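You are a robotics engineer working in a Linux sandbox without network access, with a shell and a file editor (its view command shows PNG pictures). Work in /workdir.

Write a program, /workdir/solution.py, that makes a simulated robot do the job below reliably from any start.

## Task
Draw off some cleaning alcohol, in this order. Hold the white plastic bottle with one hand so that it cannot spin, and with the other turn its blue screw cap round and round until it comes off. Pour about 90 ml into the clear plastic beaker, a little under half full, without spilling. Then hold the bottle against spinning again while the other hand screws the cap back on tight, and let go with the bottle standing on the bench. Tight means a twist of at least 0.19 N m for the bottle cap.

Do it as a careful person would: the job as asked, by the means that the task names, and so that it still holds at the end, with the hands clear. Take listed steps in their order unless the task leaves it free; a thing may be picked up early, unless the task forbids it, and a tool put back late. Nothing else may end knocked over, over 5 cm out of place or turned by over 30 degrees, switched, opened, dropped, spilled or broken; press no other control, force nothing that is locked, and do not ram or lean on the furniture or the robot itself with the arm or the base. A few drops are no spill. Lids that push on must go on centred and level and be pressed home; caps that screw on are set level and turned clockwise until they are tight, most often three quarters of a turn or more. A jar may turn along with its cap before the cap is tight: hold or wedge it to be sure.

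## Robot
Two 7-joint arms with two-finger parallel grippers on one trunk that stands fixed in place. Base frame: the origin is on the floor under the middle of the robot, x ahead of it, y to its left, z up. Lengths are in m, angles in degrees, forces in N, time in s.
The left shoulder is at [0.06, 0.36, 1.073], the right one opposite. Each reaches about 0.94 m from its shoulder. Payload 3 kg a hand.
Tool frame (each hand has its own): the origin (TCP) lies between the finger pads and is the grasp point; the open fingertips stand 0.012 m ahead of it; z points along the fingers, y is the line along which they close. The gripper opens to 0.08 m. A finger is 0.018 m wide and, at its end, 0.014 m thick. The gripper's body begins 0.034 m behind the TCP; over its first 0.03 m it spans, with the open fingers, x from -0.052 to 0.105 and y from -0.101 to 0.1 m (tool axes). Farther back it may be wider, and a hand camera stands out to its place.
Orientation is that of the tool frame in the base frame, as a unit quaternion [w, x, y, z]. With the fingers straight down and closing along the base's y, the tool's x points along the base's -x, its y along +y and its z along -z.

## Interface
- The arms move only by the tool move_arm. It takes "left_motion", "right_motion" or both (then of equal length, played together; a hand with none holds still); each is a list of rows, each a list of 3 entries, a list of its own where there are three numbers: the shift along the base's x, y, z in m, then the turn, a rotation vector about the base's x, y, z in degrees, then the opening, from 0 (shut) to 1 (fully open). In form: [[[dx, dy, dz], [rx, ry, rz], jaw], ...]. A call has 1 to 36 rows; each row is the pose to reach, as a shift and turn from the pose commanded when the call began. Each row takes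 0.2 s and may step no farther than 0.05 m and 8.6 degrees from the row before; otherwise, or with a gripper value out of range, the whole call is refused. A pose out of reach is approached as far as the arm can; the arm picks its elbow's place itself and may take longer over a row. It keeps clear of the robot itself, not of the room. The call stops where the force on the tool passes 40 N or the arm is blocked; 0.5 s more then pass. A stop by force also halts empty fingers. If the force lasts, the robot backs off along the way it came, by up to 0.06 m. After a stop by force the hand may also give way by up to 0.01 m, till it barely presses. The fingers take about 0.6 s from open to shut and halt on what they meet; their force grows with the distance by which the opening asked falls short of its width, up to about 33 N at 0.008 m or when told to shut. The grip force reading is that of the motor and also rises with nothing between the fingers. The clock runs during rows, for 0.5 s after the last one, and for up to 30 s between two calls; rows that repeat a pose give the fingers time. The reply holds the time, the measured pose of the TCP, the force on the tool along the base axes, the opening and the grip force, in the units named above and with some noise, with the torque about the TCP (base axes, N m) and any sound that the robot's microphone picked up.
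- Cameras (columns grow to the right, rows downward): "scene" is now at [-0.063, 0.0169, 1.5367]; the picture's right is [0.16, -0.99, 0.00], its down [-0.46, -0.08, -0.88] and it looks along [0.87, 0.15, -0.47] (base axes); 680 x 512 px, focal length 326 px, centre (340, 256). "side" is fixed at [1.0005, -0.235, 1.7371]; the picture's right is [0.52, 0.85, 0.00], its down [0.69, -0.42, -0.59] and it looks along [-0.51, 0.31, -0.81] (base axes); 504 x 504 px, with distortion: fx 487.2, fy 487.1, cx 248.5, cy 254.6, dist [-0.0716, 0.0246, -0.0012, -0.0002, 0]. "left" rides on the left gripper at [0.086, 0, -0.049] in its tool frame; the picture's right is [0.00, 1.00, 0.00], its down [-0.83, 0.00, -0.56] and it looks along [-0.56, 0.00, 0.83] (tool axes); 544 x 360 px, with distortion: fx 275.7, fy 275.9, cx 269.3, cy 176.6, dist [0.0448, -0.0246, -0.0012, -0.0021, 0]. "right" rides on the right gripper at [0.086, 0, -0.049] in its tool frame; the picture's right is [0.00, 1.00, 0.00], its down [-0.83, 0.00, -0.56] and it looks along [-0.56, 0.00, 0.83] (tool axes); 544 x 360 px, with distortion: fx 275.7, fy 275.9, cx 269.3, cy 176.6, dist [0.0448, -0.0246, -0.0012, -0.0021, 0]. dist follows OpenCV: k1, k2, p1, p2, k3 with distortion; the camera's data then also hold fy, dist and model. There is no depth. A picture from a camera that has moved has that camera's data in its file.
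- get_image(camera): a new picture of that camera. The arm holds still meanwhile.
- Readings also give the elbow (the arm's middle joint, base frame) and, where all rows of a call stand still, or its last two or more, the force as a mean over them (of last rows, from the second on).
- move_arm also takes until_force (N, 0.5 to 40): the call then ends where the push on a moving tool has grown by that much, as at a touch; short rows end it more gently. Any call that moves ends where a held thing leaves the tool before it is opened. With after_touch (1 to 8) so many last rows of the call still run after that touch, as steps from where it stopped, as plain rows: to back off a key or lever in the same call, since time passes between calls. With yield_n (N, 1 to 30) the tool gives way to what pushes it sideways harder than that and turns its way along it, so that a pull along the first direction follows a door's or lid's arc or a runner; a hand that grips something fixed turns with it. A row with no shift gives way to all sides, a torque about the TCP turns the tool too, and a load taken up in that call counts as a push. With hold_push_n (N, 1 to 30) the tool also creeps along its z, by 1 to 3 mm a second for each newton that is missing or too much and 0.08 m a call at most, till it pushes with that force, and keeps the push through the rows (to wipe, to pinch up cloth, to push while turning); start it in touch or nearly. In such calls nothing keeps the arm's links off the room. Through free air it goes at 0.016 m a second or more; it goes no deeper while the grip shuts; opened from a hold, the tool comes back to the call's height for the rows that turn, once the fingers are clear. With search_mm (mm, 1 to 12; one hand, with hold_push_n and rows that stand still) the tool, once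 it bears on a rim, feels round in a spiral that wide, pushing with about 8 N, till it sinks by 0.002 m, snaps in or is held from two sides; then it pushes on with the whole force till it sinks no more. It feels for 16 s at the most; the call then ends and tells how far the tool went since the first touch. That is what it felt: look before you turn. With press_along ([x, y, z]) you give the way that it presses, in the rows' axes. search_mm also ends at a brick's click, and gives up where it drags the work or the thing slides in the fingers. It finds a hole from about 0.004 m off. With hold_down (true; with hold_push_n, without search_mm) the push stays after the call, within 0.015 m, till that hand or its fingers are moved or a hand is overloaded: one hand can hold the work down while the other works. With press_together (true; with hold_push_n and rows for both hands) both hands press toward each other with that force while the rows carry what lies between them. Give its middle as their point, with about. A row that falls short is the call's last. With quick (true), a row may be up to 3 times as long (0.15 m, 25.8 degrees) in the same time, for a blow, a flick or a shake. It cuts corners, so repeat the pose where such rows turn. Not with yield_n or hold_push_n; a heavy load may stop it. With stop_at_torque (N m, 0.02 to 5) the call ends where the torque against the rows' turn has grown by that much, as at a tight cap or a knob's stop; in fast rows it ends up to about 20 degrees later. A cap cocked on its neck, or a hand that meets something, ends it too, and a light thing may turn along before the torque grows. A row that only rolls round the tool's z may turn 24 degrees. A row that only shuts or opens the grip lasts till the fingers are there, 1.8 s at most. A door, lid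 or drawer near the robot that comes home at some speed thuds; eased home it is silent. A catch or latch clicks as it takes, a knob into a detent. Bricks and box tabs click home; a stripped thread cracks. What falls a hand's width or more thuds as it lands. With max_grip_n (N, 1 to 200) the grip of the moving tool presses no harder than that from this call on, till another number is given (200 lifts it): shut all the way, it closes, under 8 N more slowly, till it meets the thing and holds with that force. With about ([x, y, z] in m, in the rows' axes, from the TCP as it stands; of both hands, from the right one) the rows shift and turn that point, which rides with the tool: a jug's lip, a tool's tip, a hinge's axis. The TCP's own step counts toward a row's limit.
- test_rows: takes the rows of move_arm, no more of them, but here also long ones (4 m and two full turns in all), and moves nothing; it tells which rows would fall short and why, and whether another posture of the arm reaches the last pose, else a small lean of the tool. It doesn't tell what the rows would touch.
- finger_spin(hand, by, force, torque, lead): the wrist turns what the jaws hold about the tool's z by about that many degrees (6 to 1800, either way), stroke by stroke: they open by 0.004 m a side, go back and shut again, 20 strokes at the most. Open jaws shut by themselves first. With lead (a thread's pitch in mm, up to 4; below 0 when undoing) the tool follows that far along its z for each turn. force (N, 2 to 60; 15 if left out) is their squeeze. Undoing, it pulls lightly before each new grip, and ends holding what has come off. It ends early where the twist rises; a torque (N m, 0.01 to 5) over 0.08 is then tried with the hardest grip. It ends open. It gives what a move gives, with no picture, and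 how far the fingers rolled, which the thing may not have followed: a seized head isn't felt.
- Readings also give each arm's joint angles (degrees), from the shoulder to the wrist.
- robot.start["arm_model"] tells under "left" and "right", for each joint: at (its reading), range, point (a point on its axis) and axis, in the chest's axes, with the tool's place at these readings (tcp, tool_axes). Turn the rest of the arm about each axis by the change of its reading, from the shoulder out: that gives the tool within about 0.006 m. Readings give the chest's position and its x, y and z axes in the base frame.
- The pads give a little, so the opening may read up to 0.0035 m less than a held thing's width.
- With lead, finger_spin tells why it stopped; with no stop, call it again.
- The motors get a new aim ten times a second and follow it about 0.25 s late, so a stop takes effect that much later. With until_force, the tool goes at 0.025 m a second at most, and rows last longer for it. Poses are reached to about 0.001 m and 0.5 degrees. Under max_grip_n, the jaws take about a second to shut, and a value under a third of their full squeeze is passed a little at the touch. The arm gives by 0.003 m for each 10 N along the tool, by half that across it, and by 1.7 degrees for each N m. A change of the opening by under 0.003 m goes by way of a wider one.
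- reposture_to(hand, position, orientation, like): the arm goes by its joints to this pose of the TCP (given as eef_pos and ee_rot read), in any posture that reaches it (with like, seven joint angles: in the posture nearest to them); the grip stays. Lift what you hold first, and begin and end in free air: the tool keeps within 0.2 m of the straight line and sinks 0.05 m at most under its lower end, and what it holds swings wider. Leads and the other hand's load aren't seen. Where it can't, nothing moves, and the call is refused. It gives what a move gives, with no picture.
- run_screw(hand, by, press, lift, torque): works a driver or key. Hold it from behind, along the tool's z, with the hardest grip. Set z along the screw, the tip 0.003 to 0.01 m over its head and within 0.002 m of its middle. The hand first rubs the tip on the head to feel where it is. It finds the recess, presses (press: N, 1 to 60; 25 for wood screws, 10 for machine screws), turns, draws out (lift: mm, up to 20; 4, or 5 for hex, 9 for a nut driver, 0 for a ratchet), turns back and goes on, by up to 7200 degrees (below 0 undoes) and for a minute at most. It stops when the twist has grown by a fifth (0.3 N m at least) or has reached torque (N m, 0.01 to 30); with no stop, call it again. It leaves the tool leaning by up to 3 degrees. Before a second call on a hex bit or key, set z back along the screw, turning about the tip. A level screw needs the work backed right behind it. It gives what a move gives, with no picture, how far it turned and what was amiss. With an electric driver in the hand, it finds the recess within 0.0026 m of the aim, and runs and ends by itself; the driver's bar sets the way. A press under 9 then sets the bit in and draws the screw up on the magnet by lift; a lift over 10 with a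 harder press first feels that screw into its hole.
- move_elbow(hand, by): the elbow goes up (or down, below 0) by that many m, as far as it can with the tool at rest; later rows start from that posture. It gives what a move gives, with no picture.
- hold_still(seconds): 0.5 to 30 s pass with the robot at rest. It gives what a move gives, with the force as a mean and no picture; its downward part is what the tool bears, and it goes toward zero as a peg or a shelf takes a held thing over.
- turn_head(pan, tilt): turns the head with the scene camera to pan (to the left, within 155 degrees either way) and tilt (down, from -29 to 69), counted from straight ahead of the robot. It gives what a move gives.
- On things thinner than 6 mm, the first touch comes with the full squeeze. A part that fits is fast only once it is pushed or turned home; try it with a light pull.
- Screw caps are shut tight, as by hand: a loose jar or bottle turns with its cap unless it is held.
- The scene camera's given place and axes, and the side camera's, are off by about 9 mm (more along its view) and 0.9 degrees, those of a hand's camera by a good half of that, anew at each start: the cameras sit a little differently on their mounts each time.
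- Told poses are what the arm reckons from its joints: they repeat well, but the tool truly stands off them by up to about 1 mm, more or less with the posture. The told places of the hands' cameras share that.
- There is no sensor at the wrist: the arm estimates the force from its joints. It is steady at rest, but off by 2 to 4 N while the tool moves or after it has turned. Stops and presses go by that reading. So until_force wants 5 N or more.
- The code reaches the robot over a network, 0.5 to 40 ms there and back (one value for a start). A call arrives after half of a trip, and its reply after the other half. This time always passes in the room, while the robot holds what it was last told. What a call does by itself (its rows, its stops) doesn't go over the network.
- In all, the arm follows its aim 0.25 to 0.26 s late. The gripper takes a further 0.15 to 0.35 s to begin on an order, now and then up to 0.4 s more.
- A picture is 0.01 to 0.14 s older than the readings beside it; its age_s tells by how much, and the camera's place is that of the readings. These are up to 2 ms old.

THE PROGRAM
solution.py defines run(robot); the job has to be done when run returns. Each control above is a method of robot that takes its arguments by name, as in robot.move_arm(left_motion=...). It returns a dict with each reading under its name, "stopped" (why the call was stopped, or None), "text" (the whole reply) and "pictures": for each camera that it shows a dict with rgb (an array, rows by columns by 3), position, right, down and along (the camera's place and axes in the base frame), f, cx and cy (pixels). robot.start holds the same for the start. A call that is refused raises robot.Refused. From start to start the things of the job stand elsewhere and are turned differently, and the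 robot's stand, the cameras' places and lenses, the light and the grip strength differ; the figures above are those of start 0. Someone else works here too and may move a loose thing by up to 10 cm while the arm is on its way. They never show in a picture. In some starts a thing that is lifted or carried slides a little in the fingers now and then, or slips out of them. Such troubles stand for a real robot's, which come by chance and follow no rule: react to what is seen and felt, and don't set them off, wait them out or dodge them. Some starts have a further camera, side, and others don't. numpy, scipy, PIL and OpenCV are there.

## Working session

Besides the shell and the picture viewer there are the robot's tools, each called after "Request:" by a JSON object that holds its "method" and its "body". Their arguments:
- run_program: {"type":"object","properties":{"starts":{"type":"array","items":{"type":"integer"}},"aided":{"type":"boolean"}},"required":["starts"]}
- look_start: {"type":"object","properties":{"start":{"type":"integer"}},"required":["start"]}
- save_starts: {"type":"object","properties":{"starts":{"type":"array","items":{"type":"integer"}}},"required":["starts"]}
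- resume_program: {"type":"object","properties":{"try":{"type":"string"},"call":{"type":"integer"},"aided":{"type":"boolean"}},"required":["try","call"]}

Start 0 reads:
clock: 0.0
left_eef_pos: [0.4922, 0.2822, 1.2884]
left_ee_rot: [0.0, 0.0, 1.0, 0.0]
left_contact_force: [0.0, 0.0, 0.0]
left_wrist_torque: [0.0, 0.0, 0.0]
left_gripper_width: 0.08
left_grip_force: 0.1
left_joint angles: [4.5, -19.8, 4.5, 107.5, 1.5, 92.3, 8.8]
left_elbow: [0.0299, 0.3559, 1.3983]
right_eef_pos: [0.4718, -0.1123, 1.2535]
right_ee_rot: [0.0, -0.001, 1.0, 0.0]
right_contact_force: [0.0, 0.0, 0.0]
right_wrist_torque: [0.0, 0.0, 0.0]
right_gripper_width: 0.08
right_grip_force: 0.0
right_joint angles: [20.4, -14.0, 9.1, 107.0, 2.2, 86.9, 29.1]
right_elbow: [0.058, -0.3471, 1.399]
chest position: [-0.0001, -0.0002, 1.0729]
chest axes: [[1.0, 0.0, 0.0], [0.0, 1.0, 0.0], [0.0, 0.0, 1.0]]
head pan, tilt: [9.5, 28.1]
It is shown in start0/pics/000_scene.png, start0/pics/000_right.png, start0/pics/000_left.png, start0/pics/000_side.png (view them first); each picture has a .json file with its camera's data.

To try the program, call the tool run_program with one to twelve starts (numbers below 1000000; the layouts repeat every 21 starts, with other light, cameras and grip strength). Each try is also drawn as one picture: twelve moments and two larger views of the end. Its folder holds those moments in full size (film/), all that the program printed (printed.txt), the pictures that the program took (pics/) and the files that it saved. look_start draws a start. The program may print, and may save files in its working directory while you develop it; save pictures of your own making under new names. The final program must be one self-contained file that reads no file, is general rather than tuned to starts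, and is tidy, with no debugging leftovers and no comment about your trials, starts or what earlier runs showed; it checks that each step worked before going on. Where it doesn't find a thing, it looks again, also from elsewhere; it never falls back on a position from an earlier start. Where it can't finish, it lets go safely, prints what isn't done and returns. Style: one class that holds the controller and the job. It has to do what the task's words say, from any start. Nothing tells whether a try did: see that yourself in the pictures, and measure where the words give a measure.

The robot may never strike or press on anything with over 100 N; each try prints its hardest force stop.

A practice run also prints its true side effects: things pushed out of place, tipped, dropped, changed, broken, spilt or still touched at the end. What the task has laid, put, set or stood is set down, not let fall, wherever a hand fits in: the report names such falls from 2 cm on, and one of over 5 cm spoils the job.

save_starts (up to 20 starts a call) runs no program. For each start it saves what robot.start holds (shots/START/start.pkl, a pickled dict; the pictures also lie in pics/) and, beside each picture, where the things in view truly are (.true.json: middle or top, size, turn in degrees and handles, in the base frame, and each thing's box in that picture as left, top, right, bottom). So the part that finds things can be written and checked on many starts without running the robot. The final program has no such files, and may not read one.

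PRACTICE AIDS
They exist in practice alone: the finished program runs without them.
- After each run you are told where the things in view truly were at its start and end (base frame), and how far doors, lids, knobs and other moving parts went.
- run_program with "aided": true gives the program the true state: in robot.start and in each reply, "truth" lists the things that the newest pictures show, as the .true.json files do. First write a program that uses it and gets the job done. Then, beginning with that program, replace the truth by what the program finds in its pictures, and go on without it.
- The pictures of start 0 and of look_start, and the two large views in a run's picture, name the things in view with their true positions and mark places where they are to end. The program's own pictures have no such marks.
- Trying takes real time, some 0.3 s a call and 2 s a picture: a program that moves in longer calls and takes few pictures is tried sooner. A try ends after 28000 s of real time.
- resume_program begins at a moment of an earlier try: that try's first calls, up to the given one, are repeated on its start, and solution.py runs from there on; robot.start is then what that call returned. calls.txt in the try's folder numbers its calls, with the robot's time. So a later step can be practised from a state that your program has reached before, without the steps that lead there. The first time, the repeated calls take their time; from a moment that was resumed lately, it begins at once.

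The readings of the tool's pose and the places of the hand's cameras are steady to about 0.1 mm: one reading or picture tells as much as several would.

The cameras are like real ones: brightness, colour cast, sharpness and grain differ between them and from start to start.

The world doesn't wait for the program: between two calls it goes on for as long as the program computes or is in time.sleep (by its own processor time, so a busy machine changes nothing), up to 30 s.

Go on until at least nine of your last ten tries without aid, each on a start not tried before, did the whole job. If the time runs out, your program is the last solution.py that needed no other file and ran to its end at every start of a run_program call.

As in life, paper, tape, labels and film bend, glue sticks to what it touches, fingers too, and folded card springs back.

```bash
cd /workdir; ls -laR . | head -60; for f in start0/pics/*.json; do echo $f; cat $f; echo; done; nproc; free -g; python3 -c "import cv2, numpy, scipy, sys; print(cv2.__version__, numpy.__version__, scipy.__version__, sys.version)"
```

```text
.:
total 16
drwxr-xr-x  4 agent agent 4096 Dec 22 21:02 .
drwxr-xr-x 22 root  root  4096 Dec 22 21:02 ..
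drwxr-xr-x  2 agent agent 4096 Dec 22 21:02 pics
drwxr-xr-x  3 agent agent 4096 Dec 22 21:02 start0

./pics:
total 8
drwxr-xr-x 2 agent agent 4096 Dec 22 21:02 .
drwxr-xr-x 4 agent agent 4096 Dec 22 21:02 ..

./start0:
total 12
drwxr-xr-x 3 agent agent 4096 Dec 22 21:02 .
drwxr-xr-x 4 agent agent 4096 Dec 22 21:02 ..
drwxr-xr-x 2 agent agent 4096 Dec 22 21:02 pics

./start0/pics:
total 1328
drwxr-xr-x 2 agent agent   4096 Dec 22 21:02 .
drwxr-xr-x 3 agent agent   4096 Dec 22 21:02 ..
-rw-r--r-- 1 agent agent    277 Jan  1  1970 000_left.json
-rw-r--r-- 1 agent agent 234658 Jan  1  1970 000_left.png
-rw-r--r-- 1 agent agent    278 Jan  1  1970 000_right.json
-rw-r--r-- 1 agent agent 204246 Jan  1  1970 000_right.png
-rw-r--r-- 1 agent agent    198 Jan  1  1970 000_scene.json
-rw-r--r-- 1 agent agent 486818 Jan  1  1970 000_scene.png
-rw-r--r-- 1 agent agent    276 Jan  1  1970 000_side.json
-rw-r--r-- 1 agent agent 405016 Jan  1  1970 000_side.png
start0/pics/000_left.json
{"position": [0.4063, 0.2816, 1.3368], "right": [0.0016, 1.0, -0.0008], "down": [0.8266, -0.0009, 0.5627], "along": [0.5627, -0.0015, -0.8266], "f": 275.7, "cx": 269.3, "cy": 176.6, "fy": 275.9, "dist": [0.0448, -0.0246, -0.0012, -0.0021, 0], "model": "radial", "age_s": 0.041}
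start0/pics/000_right.json
{"position": [0.3861, -0.1126, 1.3023], "right": [0.0009, 1.0, -0.0009], "down": [0.8265, -0.0002, 0.5628], "along": [0.5628, -0.0012, -0.8265], "f": 275.7, "cx": 269.3, "cy": 176.6, "fy": 275.9, "dist": [0.0448, -0.0246, -0.0012, -0.0021, 0], "model": "radial", "age_s": 0.049}
start0/pics/000_scene.json
{"position": [-0.063, 0.0169, 1.5367], "right": [0.1648, -0.9863, 0.0], "down": [-0.4641, -0.0775, -0.8824], "along": [0.8703, 0.1454, -0.4705], "f": 326.0, "cx": 340.0, "cy": 256.0, "age_s": 0.022}
start0/pics/000_side.json
{"position": [1.0005, -0.235, 1.7371], "right": [0.5244, 0.8514, 0.0], "down": [0.6854, -0.4222, -0.5932], "along": [-0.5051, 0.3111, -0.805], "f": 487.2, "cx": 248.5, "cy": 254.6, "fy": 487.1, "dist": [-0.0716, 0.0246, -0.0012, -0.0002, 0], "model": "radial", "age_s": 0.077}
2
               total        used        free      shared  buff/cache   available
Mem:               3           0           3           0           0           3
Swap:              0           0           0
4.12.0 2.3.5 1.16.1 3.13.15 (main, Aug  5 2026, 12:25:43) [GCC 15.3.0]
```

View /workdir/start0/pics/000_scene.png

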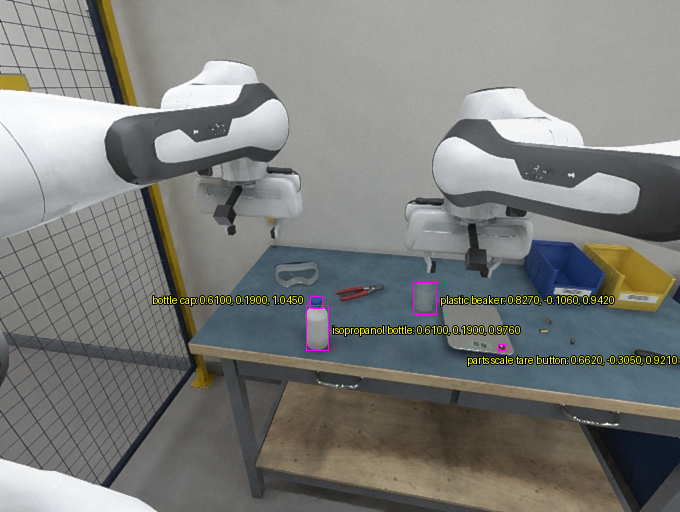

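View /workdir/start0/pics/000_side.png

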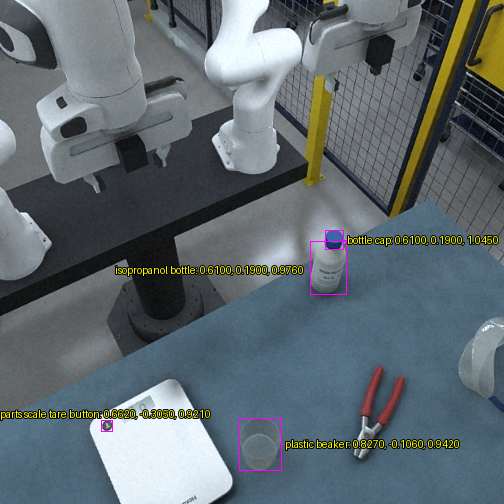

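View /workdir/start0/pics/000_left.png

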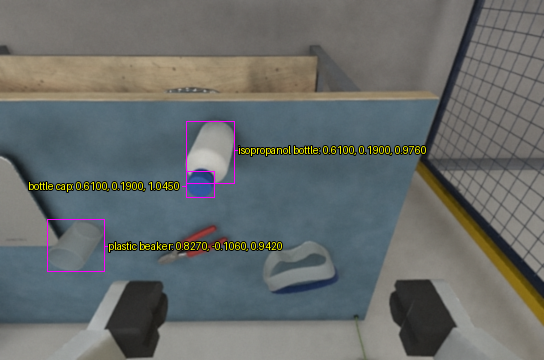

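View /workdir/start0/pics/000_right.png

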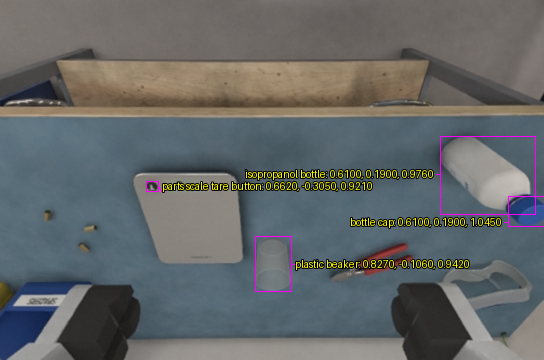

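Request:
{"method": "save_starts", "body": {"starts": [0,1,2,3,4,5,6,7,8,9,10,11,12,13,14,15,16,17,18,19]}}

```text
shots/0: start.pkl, pics/000_scene.true.json, pics/000_right.true.json, pics/000_left.true.json, pics/000_side.true.json
shots/1: start.pkl, pics/000_scene.true.json, pics/000_right.true.json, pics/000_left.true.json, pics/000_side.true.json
shots/2: start.pkl, pics/000_scene.true.json, pics/000_right.true.json, pics/000_left.true.json, pics/000_side.true.json
shots/3: start.pkl, pics/000_scene.true.json, pics/000_right.true.json, pics/000_left.true.json, pics/000_side.true.json
shots/4: start.pkl, pics/000_scene.true.json, pics/000_right.true.json, pics/000_left.true.json, pics/000_side.true.json
shots/5: start.pkl, pics/000_scene.true.json, pics/000_right.true.json, pics/000_left.true.json, pics/000_side.true.json
shots/6: start.pkl, pics/000_scene.true.json, pics/000_right.true.json, pics/000_left.true.json, pics/000_side.true.json
shots/7: start.pkl, pics/000_scene.true.json, pics/000_right.true.json, pics/000_left.true.json, pics/000_side.true.json
shots/8: start.pkl, pics/000_scene.true.json, pics/000_right.true.json, pics/000_left.true.json, pics/000_side.true.json
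shots/9: start.pkl, pics/000_scene.true.json, pics/000_right.true.json, pics/000_left.true.json, pics/000_side.true.json
shots/10: start.pkl, pics/000_scene.true.json, pics/000_right.true.json, pics/000_left.true.json, pics/000_side.true.json
shots/11: start.pkl, pics/000_scene.true.json, pics/000_right.true.json, pics/000_left.true.json, pics/000_side.true.json
shots/12: start.pkl, pics/000_scene.true.json, pics/000_right.true.json, pics/000_left.true.json, pics/000_side.true.json
shots/13: start.pkl, pics/000_scene.true.json, pics/000_right.true.json, pics/000_left.true.json, pics/000_side.true.json
shots/14: start.pkl, pics/000_scene.true.json, pics/000_right.true.json, pics/000_left.true.json, pics/000_side.true.json
shots/15: start.pkl, pics/000_scene.true.json, pics/000_right.true.json, pics/000_left.true.json, pics/000_side.true.json
shots/16: start.pkl, pics/000_scene.true.json, pics/000_right.true.json, pics/000_left.true.json, pics/000_side.true.json
shots/17: start.pkl, pics/000_scene.true.json, pics/000_right.true.json, pics/000_left.true.json, pics/000_side.true.json
shots/18: start.pkl, pics/000_scene.true.json, pics/000_right.true.json, pics/000_left.true.json, pics/000_side.true.json
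shots/19: start.pkl, pics/000_scene.true.json, pics/000_right.true.json, pics/000_left.true.json, pics/000_side.true.json
```

```bash
cd /workdir; ls shots/0 shots/0/pics; cat shots/0/pics/000_scene.true.json; echo; python3 -c "
import pickle, numpy as np
d=pickle.load(open('shots/0/start.pkl','rb'))
for k,v in d.items():
    if k=='pictures':
        for c,p in v.items(): print(c,{a:(b if a!='rgb' else b.shape) for a,b in p.items()})
    else: print(k,':',v)
"
```

```text
shots/0:
pics
start.pkl

shots/0/pics:
000_left.json
000_left.png
000_left.true.json
000_right.json
000_right.png
000_right.true.json
000_scene.json
000_scene.png
000_scene.true.json
000_side.json
000_side.png
000_side.true.json
{"time_s": 0.0, "things": [{"name": "isopropanol bottle", "centre": [0.61, 0.19, 0.976], "size": [0.058, 0.058, 0.148], "yaw": 91.0, "tilt": 0, "foot_top_z": [0.902, 1.05], "box": [306, 305, 328, 350]}, {"name": "plastic beaker", "centre": [0.827, -0.106, 0.942], "size": [0.064, 0.062, 0.08], "yaw": -100.0, "tilt": 0, "foot_top_z": [0.902, 0.982], "box": [413, 282, 436, 314]}, {"name": "bottle cap", "centre": [0.61, 0.19, 1.045], "size": [0.032, 0.032, 0.016], "yaw": 91.0, "tilt": 0, "foot_top_z": [1.037, 1.053], "box": [310, 296, 322, 308]}, {"name": "parts scale tare button", "centre": [0.662, -0.305, 0.921], "handles": [[0.662, -0.305, 0.923]], "moves": "slides", "axis": [0.0, 0.0, -1.0], "now": -0.0, "shut_open": [0.0, 0.002], "box": [498, 344, 505, 350]}]}
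stopped : None
text : clock: 0.0
left_eef_pos: [0.4922, 0.2822, 1.2884]
left_ee_rot: [0.0, 0.0, 1.0, 0.0]
left_contact_force: [0.0, 0.0, 0.0]
left_wrist_torque: [0.0, 0.0, 0.0]
left_gripper_width: 0.08
left_grip_force: 0.1
left_joint angles: [4.5, -19.8, 4.5, 107.5, 1.5, 92.3, 8.8]
left_elbow: [0.0299, 0.3559, 1.3983]
right_eef_pos: [0.4718, -0.1123, 1.2535]
right_ee_rot: [0.0, -0.001, 1.0, 0.0]
right_contact_force: [0.0, 0.0, 0.0]
right_wrist_torque: [0.0, 0.0, 0.0]
right_gripper_width: 0.08
right_grip_force: 0.0
right_joint angles: [20.4, -14.0, 9.1, 107.0, 2.2, 86.9, 29.1]
right_elbow: [0.058, -0.3471, 1.399]
chest position: [-0.0001, -0.0002, 1.0729]
chest axes: [[1.0, 0.0, 0.0], [0.0, 1.0, 0.0], [0.0, 0.0, 1.0]]
head pan, tilt: [9.5, 28.1]
clock : 0.0
left_eef_pos : [0.4922, 0.2822, 1.2884]
left_ee_rot : [0.0, 0.0, 1.0, 0.0]
left_contact_force : [0.0, 0.0, 0.0]
left_wrist_torque : [0.0, 0.0, 0.0]
left_gripper_width : 0.08
left_grip_force : 0.1
left_joint angles : [4.5, -19.8, 4.5, 107.5, 1.5, 92.3, 8.8]
left_elbow : [0.0299, 0.3559, 1.3983]
right_eef_pos : [0.4718, -0.1123, 1.2535]
right_ee_rot : [0.0, -0.001, 1.0, 0.0]
right_contact_force : [0.0, 0.0, 0.0]
right_wrist_torque : [0.0, 0.0, 0.0]
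right_gripper_width : 0.08
right_grip_force : 0.0
right_joint angles : [20.4, -14.0, 9.1, 107.0, 2.2, 86.9, 29.1]
right_elbow : [0.058, -0.3471, 1.399]
chest position : [-0.0001, -0.0002, 1.0729]
chest axes : [[1.0, 0.0, 0.0], [0.0, 1.0, 0.0], [0.0, 0.0, 1.0]]
head pan, tilt : [9.5, 28.1]
scene {'position': array([-0.063 ,  0.0169,  1.5367]), 'right': array([ 0.1648, -0.9863,  0.    ]), 'down': array([-0.4641, -0.0775, -0.8824]), 'along': array([ 0.8703,  0.1454, -0.4705]), 'f': 326.0, 'cx': 340.0, 'cy': 256.0, 'age_s': 0.022, 'rgb': (512, 680, 3)}
right {'position': array([ 0.3861, -0.1126,  1.3023]), 'right': array([ 9.e-04,  1.e+00, -9.e-04]), 'down': array([ 8.265e-01, -2.000e-04,  5.628e-01]), 'along': array([ 0.5628, -0.0012, -0.8265]), 'f': 275.7, 'cx': 269.3, 'cy': 176.6, 'fy': 275.9, 'dist': array([ 0.0448, -0.0246, -0.0012, -0.0021,  0.    ]), 'model': 'radial', 'age_s': 0.049, 'rgb': (360, 544, 3)}
left {'position': array([0.4063, 0.2816, 1.3368]), 'right': array([ 1.6e-03,  1.0e+00, -8.0e-04]), 'down': array([ 0.8266, -0.0009,  0.5627]), 'along': array([ 0.5627, -0.0015, -0.8266]), 'f': 275.7, 'cx': 269.3, 'cy': 176.6, 'fy': 275.9, 'dist': array([ 0.0448, -0.0246, -0.0012, -0.0021,  0.    ]), 'model': 'radial', 'age_s': 0.041, 'rgb': (360, 544, 3)}
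side {'position': array([ 1.0005, -0.235 ,  1.7371]), 'right': array([0.5244, 0.8514, 0.    ]), 'down': array([ 0.6854, -0.4222, -0.5932]), 'along': array([-0.5051,  0.3111, -0.805 ]), 'f': 487.2, 'cx': 248.5, 'cy': 254.6, 'fy': 487.1, 'dist': array([-0.0716,  0.0246, -0.0012, -0.0002,  0.    ]), 'model': 'radial', 'age_s': 0.077, 'rgb': (504, 504, 3)}
arm_model : {'left': {'at': [4.52, -19.83, 4.47, 107.53, 1.5, 92.28, 8.78], 'range': [[-164.0, 164.0], [-99.0, 99.0], [-164.0, 164.0], [6.0, 174.0], [-164.0, 164.0], [-33.0, 179.0], [-209.0, 119.0]], 'point': [[0.06, 0.36, 0.0], [0.06, 0.36, 0.0], [-0.0468, 0.3684, 0.2973], [0.0298, 0.3559, 0.3252], [0.4055, 0.2957, 0.4226], [0.4055, 0.2957, 0.4226], [0.4924, 0.2823, 0.3155]], 'axis': [[0.0, 0.0, -1.0], [0.0787, 0.9969, 0.0], [0.3381, -0.0267, -0.9407], [0.1516, 0.9881, 0.0264], [-0.9875, 0.1526, -0.0391], [0.1527, 0.9883, 0.0002], [0.0007, -0.0003, 1.0]], 'slides': [False, False, False, False, False, False, False], 'tcp': [0.4923, 0.2823, 0.2155], 'tool_axes': [[-1.0, 0.0, 0.0007], [0.0, 1.0, 0.0003], [-0.0007, 0.0003, -1.0]]}, 'right': {'at': [20.42, -14.05, 9.12, 107.02, 2.22, 86.87, 29.08], 'range': [[-164.0, 164.0], [-99.0, 99.0], [-164.0, 164.0], [6.0, 174.0], [-164.0, 164.0], [-33.0, 179.0], [-209.0, 119.0]], 'point': [[0.06, -0.36, 0.0], [0.06, -0.36, 0.0], [-0.0119, -0.3868, 0.3066], [0.0576, -0.3469, 0.3263], [0.3949, -0.1552, 0.3876], [0.3949, -0.1552, 0.3876], [0.4717, -0.1123, 0.2806]], 'axis': [[0.0, 0.0, 1.0], [-0.3489, 0.9372, 0.0], [-0.2274, -0.0847, 0.9701], [-0.4885, 0.8717, -0.0385], [0.8721, 0.4863, -0.0548], [-0.487, 0.8734, 0.0003], [-0.0004, 0.0001, -1.0]], 'slides': [False, False, False, False, False, False, False], 'tcp': [0.4717, -0.1123, 0.1806], 'tool_axes': [[-1.0, -0.0011, 0.0004], [-0.0011,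 1.0, 0.0001], [-0.0004, 0.0001, -1.0]]}}
```

Request:
{"method": "save_starts", "body": {"starts": [20,21,22,23,24,25,26,27,28,29,30,31,32,33,34,35,36,37,38,39]}}

```text
shots/20: start.pkl, pics/000_scene.true.json, pics/000_right.true.json, pics/000_left.true.json, pics/000_side.true.json
shots/21: start.pkl, pics/000_scene.true.json, pics/000_right.true.json, pics/000_left.true.json, pics/000_side.true.json
shots/22: start.pkl, pics/000_scene.true.json, pics/000_right.true.json, pics/000_left.true.json, pics/000_side.true.json
shots/23: start.pkl, pics/000_scene.true.json, pics/000_right.true.json, pics/000_left.true.json, pics/000_side.true.json
shots/24: start.pkl, pics/000_scene.true.json, pics/000_right.true.json, pics/000_left.true.json, pics/000_side.true.json
shots/25: start.pkl, pics/000_scene.true.json, pics/000_right.true.json, pics/000_left.true.json, pics/000_side.true.json
shots/26: start.pkl, pics/000_scene.true.json, pics/000_right.true.json, pics/000_left.true.json, pics/000_side.true.json
shots/27: start.pkl, pics/000_scene.true.json, pics/000_right.true.json, pics/000_left.true.json, pics/000_side.true.json
shots/28: start.pkl, pics/000_scene.true.json, pics/000_right.true.json, pics/000_left.true.json, pics/000_side.true.json
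shots/29: start.pkl, pics/000_scene.true.json, pics/000_right.true.json, pics/000_left.true.json, pics/000_side.true.json
shots/30: start.pkl, pics/000_scene.true.json, pics/000_right.true.json, pics/000_left.true.json, pics/000_side.true.json
shots/31: start.pkl, pics/000_scene.true.json, pics/000_right.true.json, pics/000_left.true.json, pics/000_side.true.json
shots/32: start.pkl, pics/000_scene.true.json, pics/000_right.true.json, pics/000_left.true.json, pics/000_side.true.json
shots/33: start.pkl, pics/000_scene.true.json, pics/000_right.true.json, pics/000_left.true.json, pics/000_side.true.json
shots/34: start.pkl, pics/000_scene.true.json, pics/000_right.true.json, pics/000_left.true.json, pics/000_side.true.json
shots/35: start.pkl, pics/000_scene.true.json, pics/000_right.true.json, pics/000_left.true.json, pics/000_side.true.json
shots/36: start.pkl, pics/000_scene.true.json, pics/000_right.true.json, pics/000_left.true.json, pics/000_side.true.json
shots/37: start.pkl, pics/000_scene.true.json, pics/000_right.true.json, pics/000_left.true.json, pics/000_side.true.json
shots/38: start.pkl, pics/000_scene.true.json, pics/000_right.true.json, pics/000_left.true.json, pics/000_side.true.json
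shots/39: start.pkl, pics/000_scene.true.json, pics/000_right.true.json, pics/000_left.true.json, pics/000_side.true.json
```

```bash
cd /workdir; mkdir -p dev; cat > dev/summ.py <<'E'
import pickle, json, glob, numpy as np
for s in range(40):
    d=pickle.load(open(f'shots/{s}/start.pkl','rb'))
    th={}
    for f in glob.glob(f'shots/{s}/pics/*.true.json'):
        for t in json.load(open(f))['things']: th[t['name']]=t
    b=th.get('isopropanol bottle');k=th.get('plastic beaker');c=th.get('bottle cap')
    print(s,'B',b['centre'],b['size'],b['yaw'],b['foot_top_z'],'K',k['centre'],k['size'],k['yaw'],'C',c['size'],c['foot_top_z'],c['yaw'],'chest',d['chest position'],d['head pan, tilt'],[n for n in th if n not in('isopropanol bottle','plastic beaker','bottle cap')], list(d['pictures']))
    print('    ',d['left_eef_pos'],d['right_eef_pos'],d['left_ee_rot'],d['pictures']['scene']['position'],d['pictures']['scene']['f'],d['pictures']['scene']['rgb'].shape,d['pictures']['left']['f'],d['pictures']['left']['rgb'].shape, d['arm_model']['left']['point'][0])
E
python3 dev/summ.py
python3 - <<'E'
from PIL import Image
for k in range(2):
    W=Image.new('RGB',(680*3,400*4))
    for i in range(12):
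        s=k*12+i
        W.paste(Image.open(f'/workdir/shots/{s}/pics/000_scene.png').crop((0,112,680,512)),((i%3)*680,(i//3)*400))
    W.save(f'/workdir/dev/m{k}.png')
E
```

```text
0 B [0.61, 0.19, 0.976] [0.058, 0.058, 0.148] 91.0 [0.902, 1.05] K [0.827, -0.106, 0.942] [0.064, 0.062, 0.08] -100.0 C [0.032, 0.032, 0.016] [1.037, 1.053] 91.0 chest [-0.0001, -0.0002, 1.0729] [9.5, 28.1] ['parts scale tare button'] ['scene', 'right', 'left', 'side']
     [0.4922, 0.2822, 1.2884] [0.4718, -0.1123, 1.2535] [0.0, 0.0, 1.0, 0.0] [-0.063   0.0169  1.5367] 326.0 (512, 680, 3) 275.7 (360, 544, 3) [0.06, 0.36, 0.0]
1 B [0.637, 0.166, 0.976] [0.058, 0.058, 0.148] 14.0 [0.902, 1.05] K [0.913, -0.151, 0.942] [0.064, 0.062, 0.08] 69.0 C [0.032, 0.032, 0.016] [1.037, 1.053] 14.0 chest [0.0, -0.0001, 1.0729] [3.0, 29.1] ['parts scale tare button'] ['scene', 'right', 'left', 'side']
     [0.5599, 0.3395, 1.2773] [0.5082, -0.165, 1.2995] [0.0, 0.0, 1.0, 0.0] [-0.0622  0.0053  1.5348] 267.4 (512, 680, 3) 275.7 (360, 544, 3) [0.06, 0.36, 0.0]
2 B [0.73, 0.112, 0.976] [0.058, 0.058, 0.148] 101.0 [0.902, 1.05] K [0.879, -0.091, 0.942] [0.064, 0.062, 0.08] 96.0 C [0.032, 0.032, 0.016] [1.037, 1.053] 101.0 chest [-0.0, -0.0001, 1.073] [-2.9, 27.9] ['parts scale tare button', 'parts scale'] ['scene', 'right', 'left', 'side']
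     [0.5288, 0.2861, 1.2385] [0.5015, -0.1977, 1.2229] [0.0, 0.0, 1.0, 0.0] [-0.0616 -0.0053  1.5371] 292.9 (512, 680, 3) 275.7 (360, 544, 3) [0.06, 0.36, 0.0]
3 B [0.799, 0.237, 0.976] [0.058, 0.058, 0.148] -3.0 [0.902, 1.05] K [0.909, -0.097, 0.942] [0.064, 0.062, 0.08] 120.0 C [0.032, 0.032, 0.016] [1.037, 1.053] -3.0 chest [-0.0, 0.0, 1.0731] [14.8, 33.8] ['parts scale tare button', 'parts scale'] ['scene', 'right', 'left', 'side']
     [0.4986, 0.3793, 1.2225] [0.5598, -0.1738, 1.2165] [0.0, 0.0, 1.0, 0.0] [-0.068   0.0254  1.5266] 346.3 (512, 680, 3) 275.7 (360, 544, 3) [0.06, 0.36, 0.0]
4 B [0.764, 0.064, 0.976] [0.058, 0.058, 0.148] -169.0 [0.902, 1.05] K [0.957, 0.177, 0.942] [0.064, 0.062, 0.08] 97.0 C [0.032, 0.032, 0.016] [1.037, 1.053] -169.0 chest [0.0, 0.0001, 1.073] [-6.7, 28.7] [] ['scene', 'right', 'left', 'side']
     [0.4778, 0.2369, 1.213] [0.4496, -0.1825, 1.3186] [0.0, 0.0, 1.0, 0.0] [-0.0625 -0.012   1.5356] 282.4 (512, 680, 3) 275.7 (360, 544, 3) [0.06, 0.36, 0.0]
5 B [0.834, 0.127, 0.976] [0.058, 0.058, 0.148] -130.0 [0.902, 1.05] K [0.661, 0.078, 0.942] [0.064, 0.062, 0.08] -33.0 C [0.032, 0.032, 0.016] [1.037, 1.053] -130.0 chest [-0.0, 0.0001, 1.0729] [-0.6, 27.1] ['parts scale tare button', 'parts scale'] ['scene', 'right', 'left', 'side']
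     [0.4887, 0.3378, 1.3067] [0.5888, -0.1317, 1.2337] [-0.001, 0.001, 1.0, 0.0] [-6.1100e-02 -1.1000e-03  1.5385e+00] 278.6 (512, 680, 3) 275.7 (360, 544, 3) [0.06, 0.36, 0.0]
6 B [0.669, 0.125, 0.976] [0.058, 0.058, 0.148] 94.0 [0.902, 1.05] K [0.765, 0.079, 0.942] [0.064, 0.062, 0.08] -109.0 C [0.032, 0.032, 0.016] [1.037, 1.053] 94.0 chest [0.0001, 0.0001, 1.0729] [-4.0, 34.3] ['parts scale tare button', 'parts scale'] ['scene', 'right', 'left', 'side']
     [0.5381, 0.4105, 1.2495] [0.6224, -0.1685, 1.2378] [0.0, 0.0, 1.0, 0.0] [-0.0653 -0.0069  1.5257] 325.8 (512, 680, 3) 275.7 (360, 544, 3) [0.06, 0.36, 0.0]
7 B [0.793, -0.026, 0.976] [0.058, 0.058, 0.148] -122.0 [0.902, 1.05] K [0.639, -0.139, 0.942] [0.064, 0.062, 0.08] -97.0 C [0.032, 0.032, 0.016] [1.037, 1.053] -122.0 chest [0.0, 0.0, 1.0728] [-8.5, 40.1] ['parts scale tare button', 'parts scale'] ['scene', 'right', 'left', 'side']
     [0.4893, 0.2137, 1.2381] [0.5393, -0.2119, 1.2312] [0.0, 0.0, 1.0, 0.001] [-0.0703 -0.0141  1.516 ] 302.3 (512, 680, 3) 275.7 (360, 544, 3) [0.06, 0.36, 0.0]
8 B [0.855, 0.182, 0.976] [0.058, 0.058, 0.148] 58.0 [0.902, 1.05] K [0.726, 0.107, 0.942] [0.064, 0.062, 0.08] -161.0 C [0.032, 0.032, 0.016] [1.037, 1.053] 58.0 chest [0.0002, -0.0001, 1.073] [-2.3, 31.9] [] ['scene', 'right', 'left', 'side']
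     [0.5204, 0.3517, 1.2628] [0.4758, -0.0946, 1.3201] [0.0, 0.0, 1.0, 0.0] [-0.0636 -0.004   1.5299] 322.5 (512, 680, 3) 275.7 (360, 544, 3) [0.06, 0.36, 0.0]
9 B [0.78, -0.095, 0.976] [0.058, 0.058, 0.148] 65.0 [0.902, 1.05] K [0.885, -0.022, 0.942] [0.064, 0.062, 0.08] 14.0 C [0.032, 0.032, 0.016] [1.037, 1.053] 65.0 chest [-0.0001, -0.0001, 1.0729] [-18.9, 28.6] ['parts scale tare button'] ['scene', 'right', 'left', 'side']
     [0.4679, 0.1286, 1.2472] [0.4692, -0.2265, 1.2765] [-0.001, 0.0, 1.0, 0.001] [-0.0673 -0.0331  1.5358] 308.8 (512, 680, 3) 275.7 (360, 544, 3) [0.06, 0.36, 0.0]
10 B [0.831, 0.019, 0.976] [0.058, 0.058, 0.148] 49.0 [0.902, 1.05] K [0.781, -0.1, 0.942] [0.064, 0.062, 0.08] 123.0 C [0.032, 0.032, 0.016] [1.037, 1.053] 49.0 chest [0.0001, 0.0, 1.073] [11.2, 43.6] ['parts scale tare button', 'parts scale'] ['scene', 'right', 'left', 'side']
     [0.493, 0.1961, 1.2369] [0.5751, -0.2082, 1.2157] [0.0, 0.0, 1.0, 0.0] [-0.074   0.0178  1.5103] 302.6 (512, 680, 3) 275.7 (360, 544, 3) [0.06, 0.36, 0.0]
11 B [0.859, -0.056, 0.976] [0.058, 0.058, 0.148] 147.0 [0.902, 1.05] K [0.734, 0.038, 0.942] [0.064, 0.062, 0.08] 136.0 C [0.032, 0.032, 0.016] [1.037, 1.053] 147.0 chest [0.0001, -0.0002, 1.0729] [10.6, 28.8] ['parts scale tare button', 'parts scale'] ['scene', 'right', 'left', 'side']
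     [0.4805, 0.186, 1.2618] [0.5382, -0.2526, 1.2771] [0.001, 0.001, 1.0, 0.0] [-0.0637  0.0188  1.5354] 318.0 (512, 680, 3) 275.7 (360, 544, 3) [0.06, 0.36, 0.0]
12 B [0.657, 0.022, 0.976] [0.058, 0.058, 0.148] -172.0 [0.902, 1.05] K [0.634, -0.181, 0.942] [0.064, 0.062, 0.08] -112.0 C [0.032, 0.032, 0.016] [1.037, 1.053] -172.0 chest [-0.0001, 0.0, 1.073] [8.9, 41.5] ['parts scale tare button', 'parts scale', 'brass spacer'] ['scene', 'right', 'left', 'side']
     [0.4681, 0.1294, 1.2856] [0.6364, -0.2326, 1.2404] [0.001, 0.0, 1.0, 0.001] [-0.0716  0.0146  1.5137] 287.2 (512, 680, 3) 275.7 (360, 544, 3) [0.06, 0.36, 0.0]
13 B [0.715, -0.032, 0.976] [0.058, 0.058, 0.148] -116.0 [0.902, 1.05] K [0.746, 0.117, 0.942] [0.064, 0.062, 0.08] -105.0 C [0.032, 0.032, 0.016] [1.037, 1.053] -116.0 chest [0.0001, -0.0, 1.0729] [3.6, 45.8] [] ['scene', 'right', 'left', 'side']
     [0.5201, 0.2692, 1.319] [0.4641, -0.1406, 1.3168] [0.0, 0.0, 1.0, 0.0] [-0.0745  0.0056  1.5068] 255.5 (512, 680, 3) 275.7 (360, 544, 3) [0.06, 0.36, 0.0]
14 B [0.664, 0.297, 0.976] [0.058, 0.058, 0.148] -141.0 [0.902, 1.05] K [0.797, -0.107, 0.942] [0.064, 0.062, 0.08] -139.0 C [0.032, 0.032, 0.016] [1.037, 1.053] -141.0 chest [-0.0, -0.0001, 1.0731] [-0.2, 36.8] ['parts scale tare button'] ['scene', 'right', 'left', 'side']
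     [0.4746, 0.3972, 1.2476] [0.5583, -0.0452, 1.2696] [-0.001, -0.001, 1.0, -0.001] [-6.6700e-02 -4.0000e-04  1.5215e+00] 349.0 (512, 680, 3) 275.7 (360, 544, 3) [0.06, 0.36, 0.0]
15 B [0.629, 0.296, 0.976] [0.058, 0.058, 0.148] -132.0 [0.902, 1.05] K [0.835, -0.03, 0.942] [0.064, 0.062, 0.08] 6.0 C [0.032, 0.032, 0.016] [1.037, 1.053] -132.0 chest [-0.0001, 0.0001, 1.0731] [16.1, 37.8] ['parts scale tare button', 'parts scale'] ['scene', 'right', 'left', 'side']
     [0.422, 0.3865, 1.2333] [0.5228, -0.0706, 1.2342] [0.0, 0.0, 1.0, 0.0] [-0.0712  0.0267  1.5198] 289.3 (512, 680, 3) 275.7 (360, 544, 3) [0.06, 0.36, 0.0]
16 B [0.776, -0.051, 0.976] [0.058, 0.058, 0.148] -49.0 [0.902, 1.05] K [0.955, -0.205, 0.942] [0.064, 0.062, 0.08] -179.0 C [0.032, 0.032, 0.016] [1.037, 1.053] -49.0 chest [0.0, -0.0002, 1.0731] [-19.6, 38.6] ['parts scale tare button', 'parts scale', 'brass spacer'] ['scene', 'right', 'left', 'side']
     [0.5305, 0.1532, 1.3099] [0.5038, -0.3358, 1.2384] [0.0, 0.0, 1.0, 0.0] [-0.0737 -0.0322  1.5183] 266.7 (512, 680, 3) 275.7 (360, 544, 3) [0.06, 0.36, 0.0]
17 B [0.878, 0.113, 0.976] [0.058, 0.058, 0.148] -80.0 [0.902, 1.05] K [0.768, -0.042, 0.942] [0.064, 0.062, 0.08] 98.0 C [0.032, 0.032, 0.016] [1.037, 1.053] -80.0 chest [-0.0, 0.0, 1.073] [4.7, 38.0] [] ['scene', 'right', 'left', 'side']
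     [0.5665, 0.2347, 1.3017] [0.4713, -0.115, 1.307] [0.0, 0.0, 1.0, 0.0] [-0.0679  0.0079  1.5194] 271.6 (512, 680, 3) 275.7 (360, 544, 3) [0.06, 0.36, 0.0]
18 B [0.792, 0.237, 0.976] [0.058, 0.058, 0.148] 49.0 [0.902, 1.05] K [0.79, -0.065, 0.942] [0.064, 0.062, 0.08] -11.0 C [0.032, 0.032, 0.016] [1.037, 1.053] 49.0 chest [0.0002, -0.0, 1.0729] [7.7, 43.5] [] ['scene', 'right', 'left', 'side']
     [0.4804, 0.2704, 1.2882] [0.5383, -0.1127, 1.3146] [0.0, 0.0, 1.0, 0.0] [-0.0731  0.0123  1.5104] 324.1 (512, 680, 3) 275.7 (360, 544, 3) [0.06, 0.36, 0.0]
19 B [0.724, 0.234, 0.976] [0.058, 0.058, 0.148] 9.0 [0.902, 1.05] K [0.682, 0.055, 0.942] [0.064, 0.062, 0.08] -77.0 C [0.032, 0.032, 0.016] [1.037, 1.053] 9.0 chest [-0.0, -0.0, 1.0731] [5.7, 42.4] ['parts scale tare button', 'parts scale'] ['scene', 'right', 'left', 'side']
     [0.4809, 0.3482, 1.3206] [0.5581, -0.0456, 1.2537] [0.0, -0.001, 1.0, -0.001] [-0.0717  0.0092  1.5122] 331.1 (512, 680, 3) 275.7 (360, 544, 3) [0.06, 0.36, 0.0]
20 B [0.707, 0.057, 0.976] [0.058, 0.058, 0.148] -180.0 [0.902, 1.05] K [0.828, -0.001, 0.942] [0.064, 0.062, 0.08] -85.0 C [0.032, 0.032, 0.016] [1.037, 1.053] -180.0 chest [-0.0, -0.0001, 1.0731] [7.1, 27.9] [] ['scene', 'right', 'left', 'side']
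     [0.5536, 0.3223, 1.2943] [0.4484, -0.1843, 1.3113] [0.0, 0.001, 1.0, 0.0] [-0.0622  0.0128  1.537 ] 337.2 (512, 680, 3) 275.7 (360, 544, 3) [0.06, 0.36, 0.0]
21 B [0.61, 0.19, 0.976] [0.058, 0.058, 0.148] 91.0 [0.902, 1.05] K [0.827, -0.106, 0.942] [0.064, 0.062, 0.08] -100.0 C [0.032, 0.032, 0.016] [1.037, 1.053] 91.0 chest [-0.0001, 0.0, 1.0732] [-1.2, 27.5] ['parts scale tare button', 'parts scale'] ['scene', 'right', 'left', 'side']
     [0.46, 0.3556, 1.2184] [0.5705, -0.1742, 1.3136] [0.0, 0.0, 1.0, 0.0] [-0.0613 -0.0021  1.5377] 336.3 (512, 680, 3) 275.7 (360, 544, 3) [0.06, 0.36, 0.0]
22 B [0.637, 0.166, 0.976] [0.058, 0.058, 0.148] 14.0 [0.902, 1.05] K [0.913, -0.151, 0.942] [0.064, 0.062, 0.08] 69.0 C [0.032, 0.032, 0.016] [1.037, 1.053] 14.0 chest [-0.0, 0.0, 1.0731] [2.0, 37.4] ['parts scale tare button', 'parts scale', 'brass spacer'] ['scene', 'right', 'left', 'side']
     [0.5712, 0.285, 1.2183] [0.5472, -0.1892, 1.2327] [0.001, 0.0, 1.0, 0.0] [-0.0672  0.0033  1.5205] 280.8 (512, 680, 3) 275.7 (360, 544, 3) [0.06, 0.36, 0.0]
23 B [0.73, 0.112, 0.976] [0.058, 0.058, 0.148] 101.0 [0.902, 1.05] K [0.879, -0.091, 0.942] [0.064, 0.062, 0.08] 96.0 C [0.032, 0.032, 0.016] [1.037, 1.053] 101.0 chest [0.0001, -0.0, 1.073] [-7.1, 34.1] ['parts scale tare button', 'parts scale'] ['scene', 'right', 'left', 'side']
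     [0.536, 0.3302, 1.3222] [0.6106, -0.2661, 1.2694] [0.001, -0.001, 1.0, -0.001] [-0.0656 -0.0123  1.5261] 259.9 (512, 680, 3) 275.7 (360, 544, 3) [0.06, 0.36, 0.0]
24 B [0.799, 0.237, 0.976] [0.058, 0.058, 0.148] -3.0 [0.902, 1.05] K [0.909, -0.097, 0.942] [0.064, 0.062, 0.08] 120.0 C [0.032, 0.032, 0.016] [1.037, 1.053] -3.0 chest [-0.0001, 0.0002, 1.073] [7.3, 31.4] [] ['scene', 'right', 'left', 'side']
     [0.4507, 0.3262, 1.3081] [0.4747, -0.1001, 1.2947] [0.0, 0.0, 1.0, 0.001] [-0.0641  0.0128  1.5307] 350.8 (512, 680, 3) 275.7 (360, 544, 3) [0.06, 0.36, 0.0]
25 B [0.764, 0.064, 0.976] [0.058, 0.058, 0.148] -169.0 [0.902, 1.05] K [0.957, 0.177, 0.942] [0.064, 0.062, 0.08] 97.0 C [0.032, 0.032, 0.016] [1.037, 1.053] -169.0 chest [-0.0, 0.0, 1.073] [-13.3, 31.3] ['parts scale tare button', 'parts scale'] ['scene', 'right', 'left', 'side']
     [0.5674, 0.256, 1.2961] [0.5488, -0.1867, 1.2431] [0.0, 0.0, 1.0, 0.0] [-0.0658 -0.0231  1.5311] 271.0 (512, 680, 3) 275.7 (360, 544, 3) [0.06, 0.36, 0.0]
26 B [0.834, 0.127, 0.976] [0.058, 0.058, 0.148] -130.0 [0.902, 1.05] K [0.661, 0.078, 0.942] [0.064, 0.062, 0.08] -33.0 C [0.032, 0.032, 0.016] [1.037, 1.053] -130.0 chest [0.0001, -0.0004, 1.073] [12.7, 26.0] ['parts scale tare button'] ['scene', 'right', 'left', 'side']
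     [0.5465, 0.2885, 1.3003] [0.5301, -0.0943, 1.2677] [0.001, 0.001, 1.0, 0.001] [-0.0631  0.0227  1.5404] 253.3 (512, 680, 3) 275.7 (360, 544, 3) [0.06, 0.36, 0.0]
27 B [0.669, 0.125, 0.976] [0.058, 0.058, 0.148] 94.0 [0.902, 1.05] K [0.765, 0.079, 0.942] [0.064, 0.062, 0.08] -109.0 C [0.032, 0.032, 0.016] [1.037, 1.053] 94.0 chest [-0.0, 0.0001, 1.0731] [17.8, 33.1] [] ['scene', 'right', 'left', 'side']
     [0.5433, 0.3077, 1.2965] [0.4792, -0.0757, 1.2592] [0.0, 0.0, 1.0, 0.0] [-0.069   0.0306  1.5278] 315.6 (512, 680, 3) 275.7 (360, 544, 3) [0.06, 0.36, 0.0]
28 B [0.793, -0.026, 0.976] [0.058, 0.058, 0.148] -122.0 [0.902, 1.05] K [0.639, -0.139, 0.942] [0.064, 0.062, 0.08] -97.0 C [0.032, 0.032, 0.016] [1.037, 1.053] -122.0 chest [0.0, 0.0, 1.073] [10.0, 44.6] ['parts scale tare button'] ['scene', 'right', 'left', 'side']
     [0.4673, 0.1306, 1.2813] [0.4492, -0.2673, 1.2136] [0.0, 0.0, 1.0, 0.0] [-0.0747  0.0158  1.5086] 345.5 (512, 680, 3) 275.7 (360, 544, 3) [0.06, 0.36, 0.0]Traceback (most recent call last):
  File "/workdir/dev/summ.py", line 8, in <module>
    print(s,'B',b['centre'],b['size'],b['yaw'],b['foot_top_z'],'K',k['centre'],k['size'],k['yaw'],'C',c['size'],c['foot_top_z'],c['yaw'],'chest',d['chest position'],d['head pan, tilt'],[n for n in th if n not in('isopropanol bottle','plastic beaker','bottle cap')], list(d['pictures']))
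                                                                                                      ~^^^^^^^^
TypeError: 'NoneType' object is not subscriptable
```

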